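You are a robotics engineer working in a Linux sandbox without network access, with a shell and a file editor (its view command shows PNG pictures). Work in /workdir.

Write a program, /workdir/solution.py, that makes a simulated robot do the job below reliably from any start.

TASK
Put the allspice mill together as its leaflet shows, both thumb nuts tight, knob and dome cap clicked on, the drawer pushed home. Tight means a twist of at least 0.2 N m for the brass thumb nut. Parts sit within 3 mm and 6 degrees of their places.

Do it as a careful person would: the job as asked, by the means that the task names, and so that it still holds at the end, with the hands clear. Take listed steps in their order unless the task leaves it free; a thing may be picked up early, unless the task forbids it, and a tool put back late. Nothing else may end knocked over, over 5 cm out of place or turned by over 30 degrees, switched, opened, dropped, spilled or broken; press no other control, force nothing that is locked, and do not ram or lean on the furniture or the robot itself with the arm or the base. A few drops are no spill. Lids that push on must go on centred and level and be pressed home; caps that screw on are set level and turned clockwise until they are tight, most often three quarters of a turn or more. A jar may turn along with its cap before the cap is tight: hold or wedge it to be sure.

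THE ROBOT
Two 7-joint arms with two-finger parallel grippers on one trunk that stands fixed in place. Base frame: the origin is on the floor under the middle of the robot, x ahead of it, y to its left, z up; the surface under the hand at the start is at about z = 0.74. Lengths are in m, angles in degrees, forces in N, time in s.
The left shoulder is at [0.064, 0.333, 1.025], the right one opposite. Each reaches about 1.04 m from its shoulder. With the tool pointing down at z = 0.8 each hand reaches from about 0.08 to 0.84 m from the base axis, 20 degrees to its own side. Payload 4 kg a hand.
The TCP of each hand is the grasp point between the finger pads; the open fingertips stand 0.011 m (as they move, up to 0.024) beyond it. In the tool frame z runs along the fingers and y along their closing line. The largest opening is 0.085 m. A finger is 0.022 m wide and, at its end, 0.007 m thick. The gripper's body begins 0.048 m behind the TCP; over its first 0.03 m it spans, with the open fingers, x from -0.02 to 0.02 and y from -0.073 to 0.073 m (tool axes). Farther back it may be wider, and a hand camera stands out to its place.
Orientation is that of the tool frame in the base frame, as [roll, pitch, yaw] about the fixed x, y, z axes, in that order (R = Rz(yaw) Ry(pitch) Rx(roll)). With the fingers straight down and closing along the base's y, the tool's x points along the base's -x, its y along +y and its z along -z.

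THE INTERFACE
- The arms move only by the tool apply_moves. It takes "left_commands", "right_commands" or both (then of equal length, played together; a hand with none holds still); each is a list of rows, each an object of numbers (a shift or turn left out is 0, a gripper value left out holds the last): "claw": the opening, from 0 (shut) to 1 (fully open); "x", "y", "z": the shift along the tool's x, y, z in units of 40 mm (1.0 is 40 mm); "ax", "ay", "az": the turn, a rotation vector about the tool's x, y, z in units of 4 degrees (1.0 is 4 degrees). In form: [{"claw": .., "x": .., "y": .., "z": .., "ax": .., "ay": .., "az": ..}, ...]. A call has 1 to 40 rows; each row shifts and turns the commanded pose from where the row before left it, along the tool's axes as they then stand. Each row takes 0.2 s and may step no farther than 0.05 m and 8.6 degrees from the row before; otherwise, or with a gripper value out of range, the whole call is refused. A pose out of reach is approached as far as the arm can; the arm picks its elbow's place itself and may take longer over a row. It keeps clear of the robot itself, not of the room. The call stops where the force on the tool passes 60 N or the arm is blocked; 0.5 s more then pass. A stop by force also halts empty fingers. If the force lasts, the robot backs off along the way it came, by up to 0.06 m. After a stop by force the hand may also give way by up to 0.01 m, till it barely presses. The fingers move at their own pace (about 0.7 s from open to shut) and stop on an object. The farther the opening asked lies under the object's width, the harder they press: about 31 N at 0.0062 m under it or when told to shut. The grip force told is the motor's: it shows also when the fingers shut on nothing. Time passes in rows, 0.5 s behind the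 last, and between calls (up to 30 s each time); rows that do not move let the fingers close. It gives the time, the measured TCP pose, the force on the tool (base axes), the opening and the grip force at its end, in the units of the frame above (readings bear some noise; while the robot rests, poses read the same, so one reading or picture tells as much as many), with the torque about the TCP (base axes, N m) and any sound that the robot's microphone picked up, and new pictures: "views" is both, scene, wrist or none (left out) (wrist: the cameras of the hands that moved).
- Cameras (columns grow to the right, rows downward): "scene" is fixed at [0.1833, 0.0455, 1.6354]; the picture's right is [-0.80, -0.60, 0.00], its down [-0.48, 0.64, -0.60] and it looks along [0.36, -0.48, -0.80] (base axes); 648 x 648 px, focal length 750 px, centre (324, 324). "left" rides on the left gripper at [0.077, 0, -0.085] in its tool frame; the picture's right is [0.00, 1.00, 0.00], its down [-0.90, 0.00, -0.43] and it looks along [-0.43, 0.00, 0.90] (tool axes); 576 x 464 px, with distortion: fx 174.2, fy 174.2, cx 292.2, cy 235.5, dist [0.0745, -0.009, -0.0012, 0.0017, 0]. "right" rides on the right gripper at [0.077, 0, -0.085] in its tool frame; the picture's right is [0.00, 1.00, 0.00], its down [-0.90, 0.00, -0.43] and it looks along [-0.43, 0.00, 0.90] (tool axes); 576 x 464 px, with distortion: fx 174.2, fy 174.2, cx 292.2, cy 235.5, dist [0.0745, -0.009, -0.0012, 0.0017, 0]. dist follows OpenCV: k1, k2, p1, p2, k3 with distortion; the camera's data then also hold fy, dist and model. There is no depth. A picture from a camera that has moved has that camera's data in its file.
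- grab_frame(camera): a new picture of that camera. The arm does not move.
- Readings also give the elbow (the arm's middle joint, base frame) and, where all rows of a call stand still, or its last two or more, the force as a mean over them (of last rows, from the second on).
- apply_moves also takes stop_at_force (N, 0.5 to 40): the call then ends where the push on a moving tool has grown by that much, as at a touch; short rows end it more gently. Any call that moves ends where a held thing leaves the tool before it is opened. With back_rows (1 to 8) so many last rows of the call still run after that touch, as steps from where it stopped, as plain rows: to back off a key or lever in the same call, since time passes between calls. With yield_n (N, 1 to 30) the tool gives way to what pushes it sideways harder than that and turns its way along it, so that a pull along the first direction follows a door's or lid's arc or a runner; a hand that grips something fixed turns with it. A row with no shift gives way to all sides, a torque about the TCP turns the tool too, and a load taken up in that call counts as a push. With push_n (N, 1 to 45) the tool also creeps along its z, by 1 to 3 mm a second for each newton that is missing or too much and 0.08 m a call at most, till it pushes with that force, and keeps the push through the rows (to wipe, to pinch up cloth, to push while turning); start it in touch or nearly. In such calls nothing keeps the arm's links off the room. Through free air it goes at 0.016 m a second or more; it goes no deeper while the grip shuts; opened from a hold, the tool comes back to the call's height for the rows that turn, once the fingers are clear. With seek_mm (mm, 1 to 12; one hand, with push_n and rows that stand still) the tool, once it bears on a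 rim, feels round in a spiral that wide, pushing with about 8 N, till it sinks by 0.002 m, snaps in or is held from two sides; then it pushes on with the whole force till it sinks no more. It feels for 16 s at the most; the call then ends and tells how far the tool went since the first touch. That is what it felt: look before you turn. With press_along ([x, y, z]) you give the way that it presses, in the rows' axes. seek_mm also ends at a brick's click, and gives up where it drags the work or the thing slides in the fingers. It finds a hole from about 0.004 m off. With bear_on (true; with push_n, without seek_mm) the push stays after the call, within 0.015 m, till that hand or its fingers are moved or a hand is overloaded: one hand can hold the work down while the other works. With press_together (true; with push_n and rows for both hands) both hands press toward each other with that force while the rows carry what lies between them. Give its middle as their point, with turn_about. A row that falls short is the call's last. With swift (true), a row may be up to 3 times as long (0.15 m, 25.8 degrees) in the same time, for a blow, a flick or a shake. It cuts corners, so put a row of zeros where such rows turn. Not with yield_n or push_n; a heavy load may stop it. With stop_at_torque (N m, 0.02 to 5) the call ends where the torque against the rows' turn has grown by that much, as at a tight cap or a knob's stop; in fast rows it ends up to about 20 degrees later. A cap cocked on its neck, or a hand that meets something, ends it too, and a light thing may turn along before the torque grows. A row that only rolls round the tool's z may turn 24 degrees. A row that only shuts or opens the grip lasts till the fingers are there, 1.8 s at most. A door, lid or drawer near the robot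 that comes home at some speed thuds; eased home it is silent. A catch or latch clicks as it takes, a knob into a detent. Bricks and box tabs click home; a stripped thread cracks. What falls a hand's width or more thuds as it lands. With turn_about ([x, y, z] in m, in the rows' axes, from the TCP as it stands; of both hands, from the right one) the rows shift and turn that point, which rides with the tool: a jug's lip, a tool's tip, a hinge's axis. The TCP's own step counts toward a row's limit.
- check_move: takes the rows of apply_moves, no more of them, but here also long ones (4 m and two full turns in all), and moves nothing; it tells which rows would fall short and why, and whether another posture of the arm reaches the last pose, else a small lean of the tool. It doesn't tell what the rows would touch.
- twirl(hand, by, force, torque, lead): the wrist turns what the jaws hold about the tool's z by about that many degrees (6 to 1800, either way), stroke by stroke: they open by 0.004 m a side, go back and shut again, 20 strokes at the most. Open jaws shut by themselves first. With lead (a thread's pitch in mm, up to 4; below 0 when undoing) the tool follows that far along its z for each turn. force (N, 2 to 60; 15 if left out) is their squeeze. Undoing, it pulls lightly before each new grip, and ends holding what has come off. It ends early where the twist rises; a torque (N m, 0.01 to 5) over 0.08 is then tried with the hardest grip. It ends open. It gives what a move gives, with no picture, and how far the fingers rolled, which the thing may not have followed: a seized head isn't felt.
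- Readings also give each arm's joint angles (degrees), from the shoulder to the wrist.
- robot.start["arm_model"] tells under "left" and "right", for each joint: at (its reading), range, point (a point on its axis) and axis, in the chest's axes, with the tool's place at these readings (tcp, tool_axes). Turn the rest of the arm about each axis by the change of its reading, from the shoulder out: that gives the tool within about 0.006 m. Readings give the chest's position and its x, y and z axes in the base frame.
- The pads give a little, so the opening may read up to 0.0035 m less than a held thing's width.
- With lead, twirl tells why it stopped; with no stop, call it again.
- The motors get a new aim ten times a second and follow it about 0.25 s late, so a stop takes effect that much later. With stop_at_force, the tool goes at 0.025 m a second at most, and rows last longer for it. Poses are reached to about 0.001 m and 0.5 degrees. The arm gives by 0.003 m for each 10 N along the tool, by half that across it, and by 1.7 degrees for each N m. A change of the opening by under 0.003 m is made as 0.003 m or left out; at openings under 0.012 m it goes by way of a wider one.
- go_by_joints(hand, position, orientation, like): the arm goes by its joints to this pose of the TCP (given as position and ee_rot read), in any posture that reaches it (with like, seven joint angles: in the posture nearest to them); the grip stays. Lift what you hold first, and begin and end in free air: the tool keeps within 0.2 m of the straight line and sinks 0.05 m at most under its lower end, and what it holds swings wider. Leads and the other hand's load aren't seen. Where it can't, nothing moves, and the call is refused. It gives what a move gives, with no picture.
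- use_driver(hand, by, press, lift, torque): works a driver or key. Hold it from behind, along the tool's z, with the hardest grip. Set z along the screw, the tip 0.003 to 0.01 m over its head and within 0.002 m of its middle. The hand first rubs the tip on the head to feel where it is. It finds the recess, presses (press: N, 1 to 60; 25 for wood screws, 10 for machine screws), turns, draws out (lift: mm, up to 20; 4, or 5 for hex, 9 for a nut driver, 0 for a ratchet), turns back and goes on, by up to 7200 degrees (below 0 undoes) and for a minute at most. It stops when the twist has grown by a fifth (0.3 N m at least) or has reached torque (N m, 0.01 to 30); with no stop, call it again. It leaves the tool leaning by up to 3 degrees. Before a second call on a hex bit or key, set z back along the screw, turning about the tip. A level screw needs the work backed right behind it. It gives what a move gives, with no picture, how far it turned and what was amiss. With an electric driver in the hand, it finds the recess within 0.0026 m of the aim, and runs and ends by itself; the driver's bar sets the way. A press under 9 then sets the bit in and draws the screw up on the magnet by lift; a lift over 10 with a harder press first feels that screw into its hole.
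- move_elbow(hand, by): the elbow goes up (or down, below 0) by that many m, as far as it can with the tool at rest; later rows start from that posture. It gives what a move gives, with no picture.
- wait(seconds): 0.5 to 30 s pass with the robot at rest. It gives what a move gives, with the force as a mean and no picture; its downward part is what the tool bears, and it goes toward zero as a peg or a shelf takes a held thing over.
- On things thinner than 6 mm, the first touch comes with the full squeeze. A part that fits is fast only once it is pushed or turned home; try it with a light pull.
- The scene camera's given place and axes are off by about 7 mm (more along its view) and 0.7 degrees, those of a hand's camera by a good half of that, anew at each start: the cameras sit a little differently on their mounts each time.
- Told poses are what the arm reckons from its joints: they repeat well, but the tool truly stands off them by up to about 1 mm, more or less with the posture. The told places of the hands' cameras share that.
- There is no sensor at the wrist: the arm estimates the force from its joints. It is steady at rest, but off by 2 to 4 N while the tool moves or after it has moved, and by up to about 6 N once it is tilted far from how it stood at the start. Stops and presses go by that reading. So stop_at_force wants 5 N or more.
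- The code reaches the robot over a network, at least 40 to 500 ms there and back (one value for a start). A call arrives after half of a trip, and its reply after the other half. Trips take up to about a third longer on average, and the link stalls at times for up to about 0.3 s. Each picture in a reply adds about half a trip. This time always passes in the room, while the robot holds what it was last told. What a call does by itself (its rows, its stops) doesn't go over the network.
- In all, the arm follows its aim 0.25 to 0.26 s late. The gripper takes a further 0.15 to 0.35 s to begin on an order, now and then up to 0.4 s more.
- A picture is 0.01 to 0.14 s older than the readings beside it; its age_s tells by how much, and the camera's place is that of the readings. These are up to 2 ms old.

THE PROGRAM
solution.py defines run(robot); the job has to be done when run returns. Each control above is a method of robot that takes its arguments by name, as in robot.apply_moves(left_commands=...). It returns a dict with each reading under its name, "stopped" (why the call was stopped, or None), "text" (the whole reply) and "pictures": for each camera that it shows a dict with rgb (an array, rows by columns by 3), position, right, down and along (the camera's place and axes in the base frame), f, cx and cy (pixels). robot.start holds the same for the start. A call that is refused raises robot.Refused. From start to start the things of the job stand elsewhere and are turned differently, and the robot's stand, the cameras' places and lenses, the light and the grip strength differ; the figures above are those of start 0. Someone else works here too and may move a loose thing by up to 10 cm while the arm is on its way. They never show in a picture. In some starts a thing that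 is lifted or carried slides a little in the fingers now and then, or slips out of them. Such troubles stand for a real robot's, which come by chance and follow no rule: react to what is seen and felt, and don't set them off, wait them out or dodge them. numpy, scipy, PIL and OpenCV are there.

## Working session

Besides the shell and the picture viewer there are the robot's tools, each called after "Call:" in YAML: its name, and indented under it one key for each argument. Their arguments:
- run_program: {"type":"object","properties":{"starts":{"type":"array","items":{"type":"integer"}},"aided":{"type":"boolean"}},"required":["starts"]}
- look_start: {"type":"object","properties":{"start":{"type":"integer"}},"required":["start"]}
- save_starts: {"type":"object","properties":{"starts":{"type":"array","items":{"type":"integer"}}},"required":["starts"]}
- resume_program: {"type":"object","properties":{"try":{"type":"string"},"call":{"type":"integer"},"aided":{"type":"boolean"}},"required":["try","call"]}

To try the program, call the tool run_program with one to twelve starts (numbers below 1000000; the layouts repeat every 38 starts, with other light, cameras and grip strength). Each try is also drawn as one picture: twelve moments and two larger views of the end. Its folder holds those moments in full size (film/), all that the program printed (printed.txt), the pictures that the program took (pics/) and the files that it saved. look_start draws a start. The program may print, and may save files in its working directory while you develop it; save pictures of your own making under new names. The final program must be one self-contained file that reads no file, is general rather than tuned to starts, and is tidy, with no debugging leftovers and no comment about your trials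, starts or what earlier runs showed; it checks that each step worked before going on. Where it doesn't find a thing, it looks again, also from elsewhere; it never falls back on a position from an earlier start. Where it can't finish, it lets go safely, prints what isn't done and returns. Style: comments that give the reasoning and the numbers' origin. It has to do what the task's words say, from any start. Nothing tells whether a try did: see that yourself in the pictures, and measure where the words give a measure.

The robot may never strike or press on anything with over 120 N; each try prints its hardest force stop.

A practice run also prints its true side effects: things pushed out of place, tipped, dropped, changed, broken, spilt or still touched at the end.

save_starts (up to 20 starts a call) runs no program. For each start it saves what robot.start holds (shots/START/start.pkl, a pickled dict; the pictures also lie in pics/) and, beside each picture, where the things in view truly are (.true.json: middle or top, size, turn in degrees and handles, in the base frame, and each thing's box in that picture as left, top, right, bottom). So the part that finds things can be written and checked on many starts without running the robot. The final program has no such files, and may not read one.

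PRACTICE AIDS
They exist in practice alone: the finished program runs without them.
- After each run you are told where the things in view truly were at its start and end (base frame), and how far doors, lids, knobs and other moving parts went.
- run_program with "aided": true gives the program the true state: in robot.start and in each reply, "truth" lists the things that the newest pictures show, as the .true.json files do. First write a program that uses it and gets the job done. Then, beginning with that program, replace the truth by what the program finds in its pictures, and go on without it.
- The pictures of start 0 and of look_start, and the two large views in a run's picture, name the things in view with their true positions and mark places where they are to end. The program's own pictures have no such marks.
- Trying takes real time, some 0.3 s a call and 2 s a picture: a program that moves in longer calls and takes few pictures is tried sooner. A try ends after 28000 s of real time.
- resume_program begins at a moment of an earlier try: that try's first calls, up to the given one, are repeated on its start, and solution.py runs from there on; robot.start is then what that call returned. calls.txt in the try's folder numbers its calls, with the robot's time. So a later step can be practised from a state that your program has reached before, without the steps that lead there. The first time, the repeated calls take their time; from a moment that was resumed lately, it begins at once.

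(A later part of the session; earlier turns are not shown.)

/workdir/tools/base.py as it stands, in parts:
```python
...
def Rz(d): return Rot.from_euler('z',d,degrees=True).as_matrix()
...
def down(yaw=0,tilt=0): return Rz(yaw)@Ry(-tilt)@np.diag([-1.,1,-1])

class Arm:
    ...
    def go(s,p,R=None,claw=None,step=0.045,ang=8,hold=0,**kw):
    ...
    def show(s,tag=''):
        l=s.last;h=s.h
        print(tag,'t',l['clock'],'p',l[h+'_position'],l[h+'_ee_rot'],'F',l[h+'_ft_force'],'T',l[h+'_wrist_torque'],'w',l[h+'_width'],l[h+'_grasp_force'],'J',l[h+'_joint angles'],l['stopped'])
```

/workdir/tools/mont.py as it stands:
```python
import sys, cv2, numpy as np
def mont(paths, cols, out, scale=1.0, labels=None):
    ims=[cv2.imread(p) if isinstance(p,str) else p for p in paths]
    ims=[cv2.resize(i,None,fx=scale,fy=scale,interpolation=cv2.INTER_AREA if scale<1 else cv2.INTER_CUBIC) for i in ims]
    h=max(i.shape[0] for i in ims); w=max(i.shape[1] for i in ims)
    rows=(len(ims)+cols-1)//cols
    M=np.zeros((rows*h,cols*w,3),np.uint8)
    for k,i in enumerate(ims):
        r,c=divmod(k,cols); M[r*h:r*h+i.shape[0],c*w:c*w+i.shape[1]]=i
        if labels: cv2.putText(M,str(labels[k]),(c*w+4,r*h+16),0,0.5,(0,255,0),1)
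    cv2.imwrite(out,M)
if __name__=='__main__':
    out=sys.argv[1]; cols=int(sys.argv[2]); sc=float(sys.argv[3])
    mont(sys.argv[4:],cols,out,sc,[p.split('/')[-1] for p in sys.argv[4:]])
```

```bash
cd /workdir; ls runs/004_start33 runs/004_start33/pics; cat runs/004_start33/calls.txt; head -c 1500 runs/004_start33/printed.txt; grep -h leaflet -A8 runs/004_start33/pics/*.true.json | head -30
```

```text
runs/004_start33:
calls.txt
film
film.png
log.pkl
pics
printed.txt
solution.py

runs/004_start33/pics:
000_left.json
000_left.png
000_right.json
000_right.png
000_scene.json
000_scene.png
002_right.json
002_right.png
003_right.json
003_right.png
005_right.json
005_right.png
006_right.json
006_right.png
007_right.json
007_right.png
009_right.json
009_right.png
010_right.json
010_right.png
011_right.json
011_right.png
012_right.json
012_right.png
014_right.json
014_right.png
015_right.json
015_right.png
016_right.json
016_right.png
1 2.6 s apply_moves
2 4.7 s apply_moves
3 6.2 s apply_moves
4 7.7 s apply_moves
5 9.7 s apply_moves
6 11.7 s apply_moves
7 13.0 s apply_moves
8 14.4 s apply_moves
9 15.8 s apply_moves
10 18.1 s apply_moves
11 19.5 s apply_moves
12 20.9 s apply_moves
13 22.8 s apply_moves
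[{'name': 'walnut mill box', 'centre': [0.446, -0.431, 0.806], 'size': [0.14, 0.14, 0.133], 'yaw': 105.0, 'tilt': 0, 'foot_top_z': [0.74, 0.873]}, {'name': 'ring burr', 'centre': [0.739, -0.392, 0.75], 'size': [0.048, 0.04, 0.02], 'yaw': -46.0, 'tilt': 0, 'foot_top_z': [0.74, 0.76]}, {'name': 'burr spindle', 'centre': [0.753, -0.132, 0.804], 'size': [0.025, 0.025, 0.118], 'yaw': -92.0, 'tilt': 0, 'foot_top_z': [0.745, 0.862]}, {'name': 'copper hopper', 'centre': [0.586, -0.302, 0.763], 'size': [0.057, 0.057, 0.046], 'yaw': -2.0, 'tilt': 0, 'foot_top_z': [0.74, 0.786]}, {'name': 'iron bridge', 'centre': [0.699, -0.095, 0.767], 'size': [0.132, 0.024, 0.008], 'yaw': -92.0, 'tilt': 0, 'foot_top_z': [0.763, 0.771]}, {'name': 'brass bush', 'centre': [0.776, -0.222, 0.75], 'size': [0.019, 0.019, 0.02], 'yaw': -12.0, 'tilt': 0, 'foot_top_z': [0.74, 0.76]}, {'name': 'red grind ring', 'centre': [0.673, -0.233, 0.747], 'size': [0.034, 0.034, 0.014], 'yaw': -90.0, 'tilt': 0, 'foot_top_z': [0.74, 0.754]}, {'name': 'steel crank', 'centre': [0.638, -0.582, 0.749], 'size': [0.091, 0.02, 0.019], 'yaw': 161.0, 'tilt': 0, 'foot_top_z': [0.74, 0.759]}, {'name': 'catch drawer', 'centre': [0.49, -0.113, 0.76], 'size': [0.058, 0.106, 0.04], 'yaw': 99.0, 'tilt': 0, 'foot_top_z': [0.74, 0.78]}, {'name': 'brass thumb nut', 'centre': [0.703, -0.463, 0.747], 'size': [0.026, 0.026, 0.014], 'yaw': 28.0, 'tilt': 0, 'foot_top_z': [0.74, 0.754]}, {'name': 'brass thumb nut', 'centre': [0.734, -0.31, 0.747], 'grep: runs/004_start33/pics/*.true.json: No such file or directory
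```

View /workdir/runs/004_start33/film.png

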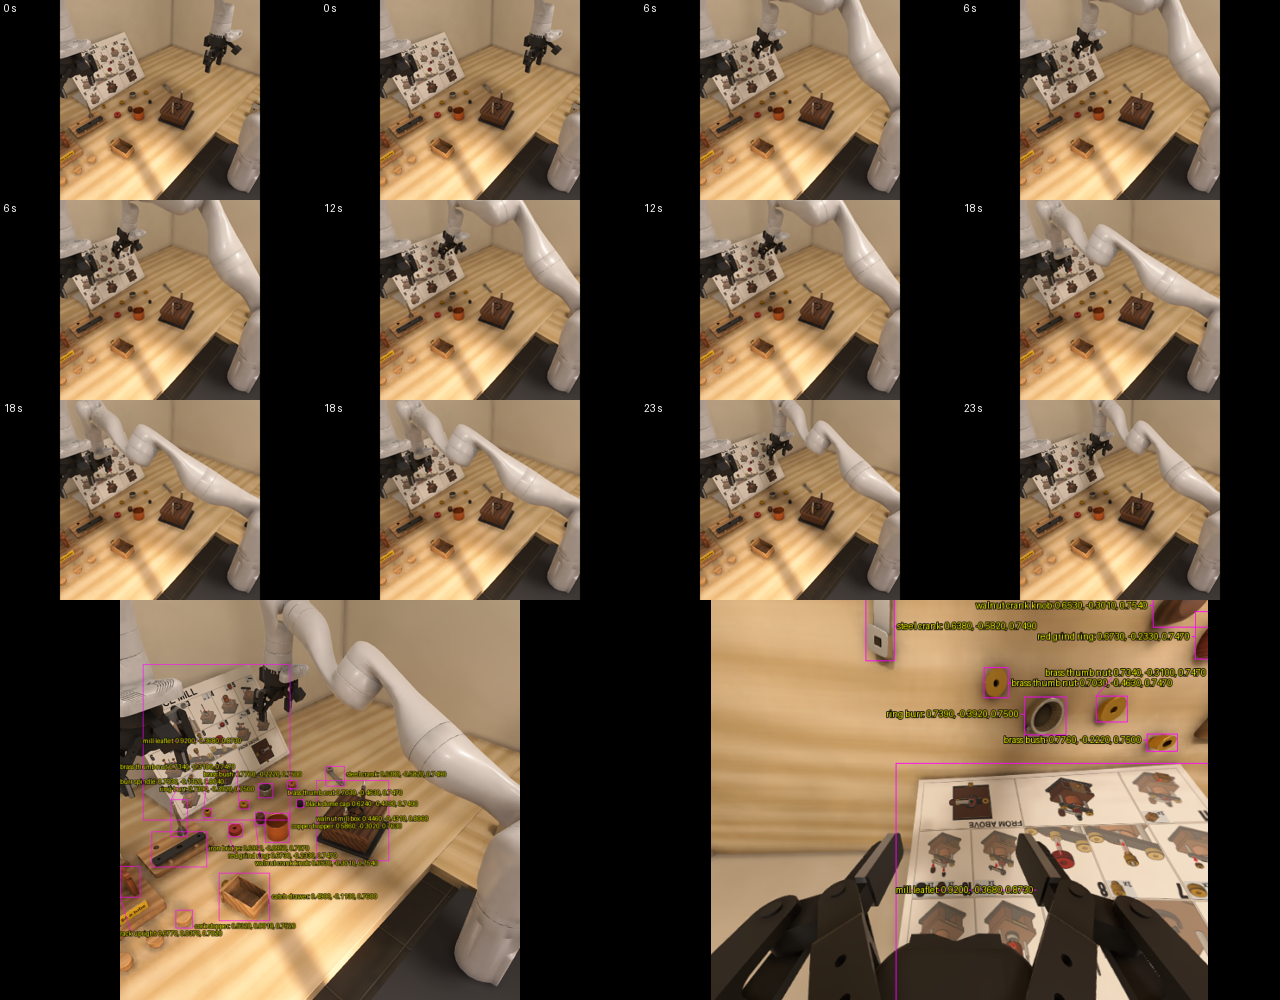

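```bash
cd /workdir; python3 - <<'E'
import sys; sys.path.insert(0,'tools')
from mont import mont
import cv2
mont([cv2.imread(f'runs/004_start33/pics/{i:03d}_right.png')[::-1,::-1].copy() for i in (3,7,9,10)],2,'tmp/a.png',1.5)
E
```

```text
(no output)
```

View /workdir/tmp/a.png

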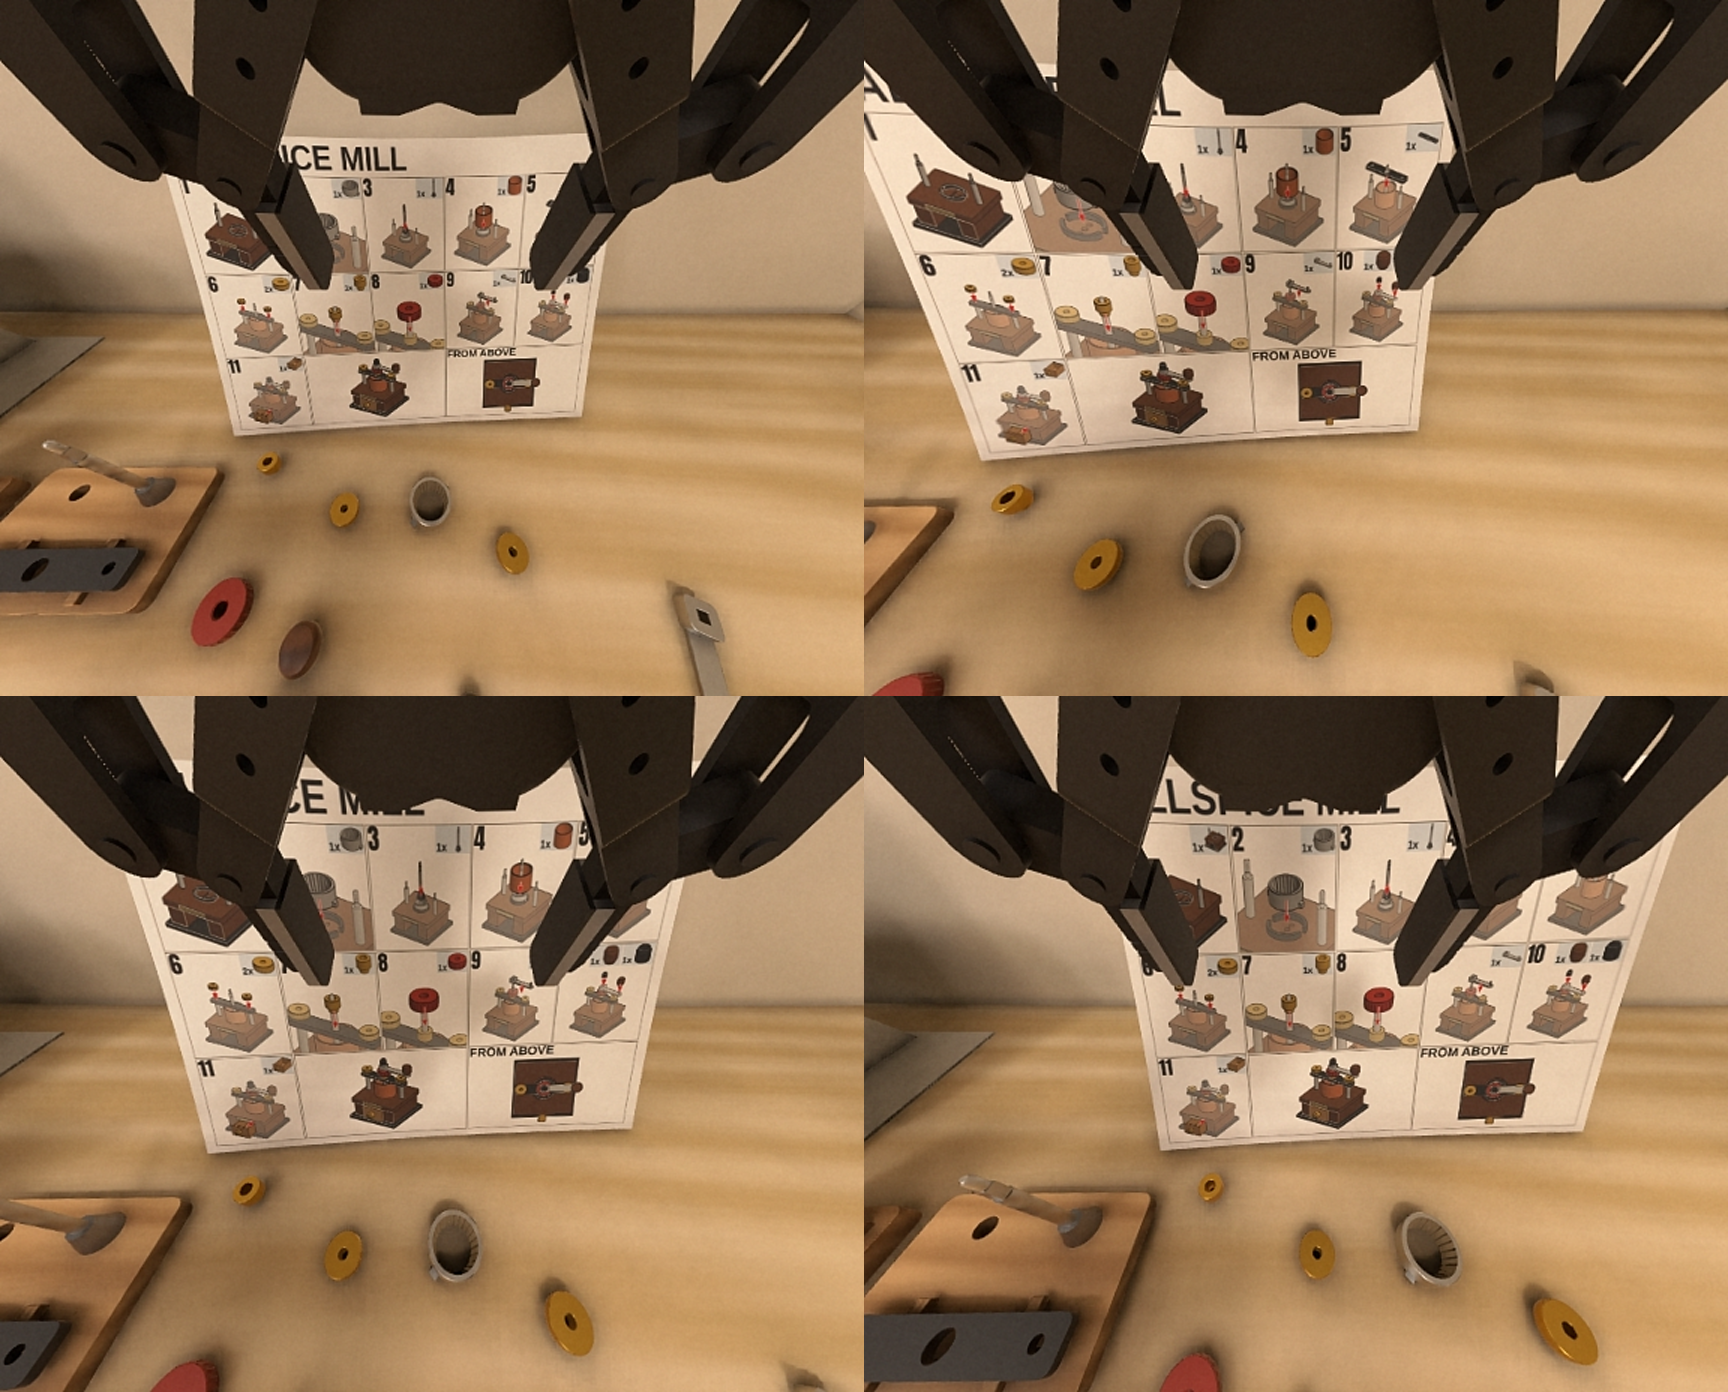

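```bash
cd /workdir; cat tools/base.py > solution.py; cat >> solution.py <<'E'
def run(robot):
    a=Arm(robot); l=Arm(robot,'left')
    l.go([0.35,0.3,1.12]); l.show('left')
    a.last=l.last
    T={}
    for t in robot.start['truth']: T.setdefault(t['name'],t)
    log=[]
    cur=[0.0]
    def shot(p,yaw,tilt,tag):
        p=np.array(p,float)
        while abs(yaw-cur[0])>100:
            cur[0]+=np.sign(yaw-cur[0])*90; a.go(a.p,down(cur[0]))
        r=a.go(p,down(yaw,tilt),views='wrist',hold=1); cur[0]=yaw; a.show(tag)
        log.append((tag,{k:v for k,v in r.items() if k!='text'}))
        return r
    def up(z=0.98): a.go([a.p[0],a.p[1],max(z,a.p[2])])
    b=np.array(T['walnut mill box']['centre'])
    a.go([0.45,-0.5,1.05])
    for yaw in (18,63,108,153,198,243,288):
        d=Rz(yaw)@[1,0,0]
        shot([b[0]+0.04*d[0],b[1]+0.04*d[1],0.905],yaw,0,'box')
    up()
    for yaw in (288,198,108,18):
        d=Rz(yaw)@[1,0,0]
        shot([b[0]-0.03*d[0],b[1]-0.03*d[1],0.92],yaw,25,'boxt')
    d=Rz(18)@[1,0,0]
    shot([b[0]-0.11*d[0],b[1]-0.11*d[1],0.92],18,25,'boxf')
    shot([b[0]-0.11*d[0],b[1]-0.11*d[1],0.83],18,35,'boxf')
    up()
    for n in ['steel crank','black dome cap','catch drawer','brass thumb nut','ring burr','red grind ring','walnut crank knob','copper hopper','brass bush']:
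        t=T[n]; c=np.array(t['centre']); top=t['foot_top_z'][1]
        if n=='brass thumb nut': c=np.array([0.62,-0.25,0.747])
        z=max(top+0.035,0.81)
        if n=='brass bush':
            shot([c[0]-0.03,c[1],0.95],0,20,n);shot([c[0]-0.01,c[1],0.89],0,25,n); up(); continue
        a.go([c[0],c[1],0.93],down(0,0 if c[0]<0.65 else 15))
        shot([c[0]+0.03,c[1],z],0,0 if c[0]<0.65 else 15,n)
        shot([c[0]+0.035,c[1],z+0.01],0,35,n)
        up(0.93)
    t=T['burr spindle']; c=np.array(t['centre'])
    shot([c[0]-0.02,c[1]+0.02,0.92],0,25,'spindle')
    shot([c[0]+0.02,c[1],0.90],0,40,'spindle')
    shot([c[0]-0.04,c[1],0.92],0,30,'spindle')
    shot([c[0]-0.05,c[1]+0.02,0.83],0,35,'spindle')
    pickle.dump(log,open('log.pkl','wb'))
E
```

```text
(no output)
```

Call:
run_program:
  starts: [17]
  aided: true

```text
start 17: the program ran to its end; ended at 105 s after 56 calls; force stops 0; side effects: none; picture: runs/005_start17/film.png
truly, at the start (base frame, m): walnut mill box middle [0.475, -0.56, 0.806], turned -72.0 degrees; ring burr middle [0.741, -0.398, 0.75], turned -155.0 degrees; burr spindle middle [0.815, -0.2, 0.804], turned -90.0 degrees; copper hopper middle [0.535, -0.137, 0.763], turned -69.0 degrees; iron bridge middle [0.76, -0.165, 0.767], turned -90.0 degrees; brass bush middle [0.709, -0.179, 0.75], turned 62.0 degrees; red grind ring middle [0.706, -0.515, 0.747], turned 140.0 degrees; steel crank middle [0.458, -0.41, 0.749], turned 165.0 degrees; catch drawer middle [0.611, -0.37, 0.76], turned -104.0 degrees; brass thumb nut middle [0.826, -0.687, 0.747], turned -146.0 degrees; brass thumb nut middle [0.621, -0.25, 0.747], turned 83.0 degrees; black dome cap middle [0.492, -0.318, 0.749], turned -85.0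 degrees; walnut crank knob middle [0.722, -0.593, 0.754], turned -4.0 degrees; cork stopper middle [0.582, -0.049, 0.752], turned -90.0 degrees; cork stopper middle [0.582, 0.013, 0.752], turned -90.0 degrees; cork stopper middle [0.582, 0.075, 0.752], turned -90.0 degrees
truly, at the end (base frame, m): walnut mill box middle [0.475, -0.56, 0.806], turned -72.0 degrees; ring burr middle [0.784, -0.486, 0.75], turned -154.0 degrees; burr spindle middle [0.815, -0.2, 0.804], turned -90.0 degrees; copper hopper middle [0.535, -0.137, 0.763], turned -69.0 degrees; iron bridge middle [0.76, -0.165, 0.767], turned -90.0 degrees; brass bush middle [0.709, -0.179, 0.75], turned 62.0 degrees; red grind ring middle [0.706, -0.515, 0.747], turned 140.0 degrees; steel crank middle [0.458, -0.41, 0.749], turned 165.0 degrees; catch drawer middle [0.611, -0.37, 0.76], turned -104.0 degrees; brass thumb nut middle [0.826, -0.687, 0.747], turned -146.0 degrees; brass thumb nut middle [0.621, -0.25, 0.747], turned 83.0 degrees; black dome cap middle [0.492, -0.318, 0.749], turned -85.0 degrees; walnut crank knob middle [0.722, -0.593, 0.754], turned -4.0 degrees; spindle stand middle [0.787, -0.165, 0.751], turned -90.0 degrees; rack upright middle [0.727, -0.013, 0.782], turned -90.0 degrees; header sign middle [0.801, 0.015, 0.83], turned -90.0 degrees
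0.1, -62.1, -10.2, -125.6] None
ring burr t 69.8 p [0.7707, -0.3984, 0.8091] [-180.0, 15.1, 179.9] F [0.3, -0.5, 0.4] T [0.08, -0.06, -0.05] w 0.0852 0.1 J [10.8, 61.8, 41.8, 60.9, -46.9, 56.7, -148.8] None
ring burr t 71.4 p [0.7764, -0.399, 0.8198] [-180.0, 35.1, 180.0] F [-0.5, -1.8, -1.0] T [0.3, -0.28, -0.1] w 0.0852 0.0 J [6.1, 51.3, 23.7, 86.1, -69.7, 21.6, -115.1] None
red grind ring t 75.7 p [0.7359, -0.5159, 0.8089] [179.9, 15.0, 179.8] F [0.5, -1.8, 1.1] T [0.49, -0.14, -0.03] w 0.0852 0.1 J [-0.8, 59.9, 38.8, 64.0, -47.2, 56.0, -136.4] None
red grind ring t 77.3 p [0.7406, -0.5165, 0.8198] [-179.8, 35.2, -179.8] F [0.0, 1.2, 0.6] T [-0.01, -0.13, -0.23] w 0.0852 0.0 J [-10.9, 49.7, 16.2, 87.7, -70.7, 23.8, -100.1] None
walnut crank knob t 81.4 p [0.7514, -0.594, 0.8093] [180.0, 15.0, -179.9] F [0.4, -0.4, 0.3] T [0.07, 0.0, -0.08] w 0.0852 0.0 J [-13.9, 63.5, 27.2, 49.4, -35.5, 59.7, -140.4] None
walnut crank knob t 82.9 p [0.7561, -0.5941, 0.8194] [-179.9, 34.8, 179.9] F [1.1, 0.7, 0.6] T [0.11, 0.02, 0.01] w 0.0852 0.0 J [-22.7, 53.8, 8.3, 75.8, -51.3, 27.2, -112.7] None
copper hopper t 90.3 p [0.5654, -0.1381, 0.8206] [-180.0, -0.1, 179.9] F [-0.3, -0.6, -1.9] T [0.16, -0.27, -0.12] w 0.0852 0.0 J [48.1, 52.8, 51.2, 85.3, -43.9, 63.4, -167.9] None
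copper hopper t 93.5 p [0.5697, -0.1375, 0.8301] [-180.0, 34.8, 179.9] F [2.3, -0.5, -0.6] T [0.11, 0.19, -0.17] w 0.0852 0.1 J [39.7, 36.0, 13.7, 118.5, -65.2, -9.9, -143.5] None
brass bush t 96.7 p [0.6789, -0.1799, 0.9492] [179.9, 20.1, 179.9] F [-0.1, -1.0, 1.4] T [0.22, -0.06, -0.08] w 0.0852 0.1 J [47.8, 46.7, 62.2, 79.3, -47.1, 58.7, -163.0] None
brass bush t 98.1 p [0.6991, -0.1802, 0.8885] [179.9, 24.8, 179.8] F [0.1, 1.0, 0.6] T [-0.03, -0.06, -0.21] w 0.0852 0.2 J [46.7, 50.4, 57.1, 85.6, -54.3, 45.1, -156.9] None
spindle t 100.9 p [0.7942, -0.1806, 0.9187] [179.9, 24.8, 179.9] F [0.4, -0.2, -1.0] T [0.1, -0.01, -0.06] w 0.0852 0.0 J [36.1, 58.6, 58.7, 58.9, -52.8, 59.3, -166.9] None
spindle t 102.3 p [0.8345, -0.2003, 0.899] [179.9, 39.9, 180.0] F [0.8, 0.0, 0.6] T [0.16, 0.05, -0.31] w 0.0852 0.1 J [39.3, 60.7, 60.1, 72.7, -72.6, 38.1, -147.7] None
spindle t 103.6 p [0.7744, -0.2003, 0.9192] [-179.9, 29.9, 179.8] F [0.5, 0.3, 1.0] T [0.1, 0.03, -0.12] w 0.0852 0.1 J [42.0, 56.4, 64.2, 73.6, -62.0, 51.1, -155.3] None
spindle t 105.2 p [0.7649, -0.1806, 0.8293] [180.0, 35.0, 179.9] F [1.1, -0.6, 0.0] T [0.14, 0.02, -0.27] w 0.0852 0.1 J [44.4, 60.2, 55.3, 85.3, -76.8, 32.5, -141.2] None
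```

```bash
cd /workdir; ls runs; ls runs/*17/pics | grep png | tr '\n' ' '
```

```text
002_start1
004_start33
005_start17
000_left.png 000_right.png 000_scene.png 003_right.png 005_right.png 006_right.png 007_right.png 009_right.png 010_right.png 011_right.png 014_right.png 015_right.png 017_right.png 018_right.png 020_right.png 021_right.png 025_right.png 026_right.png 030_right.png 031_right.png 035_right.png 036_right.png 040_right.png 042_right.png 046_right.png 047_right.png 051_right.png 052_right.png 056_right.png 057_right.png 061_right.png 063_right.png 065_right.png 067_right.png 069_right.png 070_right.png 072_right.png 073_right.png 
```

```bash
cd /workdir; python3 - <<'E'
import sys; sys.path.insert(0,'tools')
from mont import mont
import cv2,pickle
log=pickle.load(open('runs/005_start17/log.pkl','rb'))
ims=[r['pictures']['right']['rgb'][::-1,::-1,::-1].copy() for t,r in log]
print([(i,t) for i,(t,r) in enumerate(log)])
mont([ims[i] for i in (0,2,7,8,10,11,12,13,14)],3,'tmp/a.png',1.05,labels=(0,2,7,8,10,11,12,13,14))
mont([ims[i][130:] for i in range(15,35) if i not in (21,22,19)],3,'tmp/b.png',1.0,labels=[i for i in range(15,35) if i not in (21,22,19)])
E
```

```text
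[(0, 'box'), (1, 'box'), (2, 'box'), (3, 'box'), (4, 'box'), (5, 'box'), (6, 'box'), (7, 'boxt'), (8, 'boxt'), (9, 'boxt'), (10, 'boxt'), (11, 'boxf'), (12, 'boxf'), (13, 'steel crank'), (14, 'steel crank'), (15, 'black dome cap'), (16, 'black dome cap'), (17, 'catch drawer'), (18, 'catch drawer'), (19, 'brass thumb nut'), (20, 'brass thumb nut'), (21, 'ring burr'), (22, 'ring burr'), (23, 'red grind ring'), (24, 'red grind ring'), (25, 'walnut crank knob'), (26, 'walnut crank knob'), (27, 'copper hopper'), (28, 'copper hopper'), (29, 'brass bush'), (30, 'brass bush'), (31, 'spindle'), (32, 'spindle'), (33, 'spindle'), (34, 'spindle')]
```

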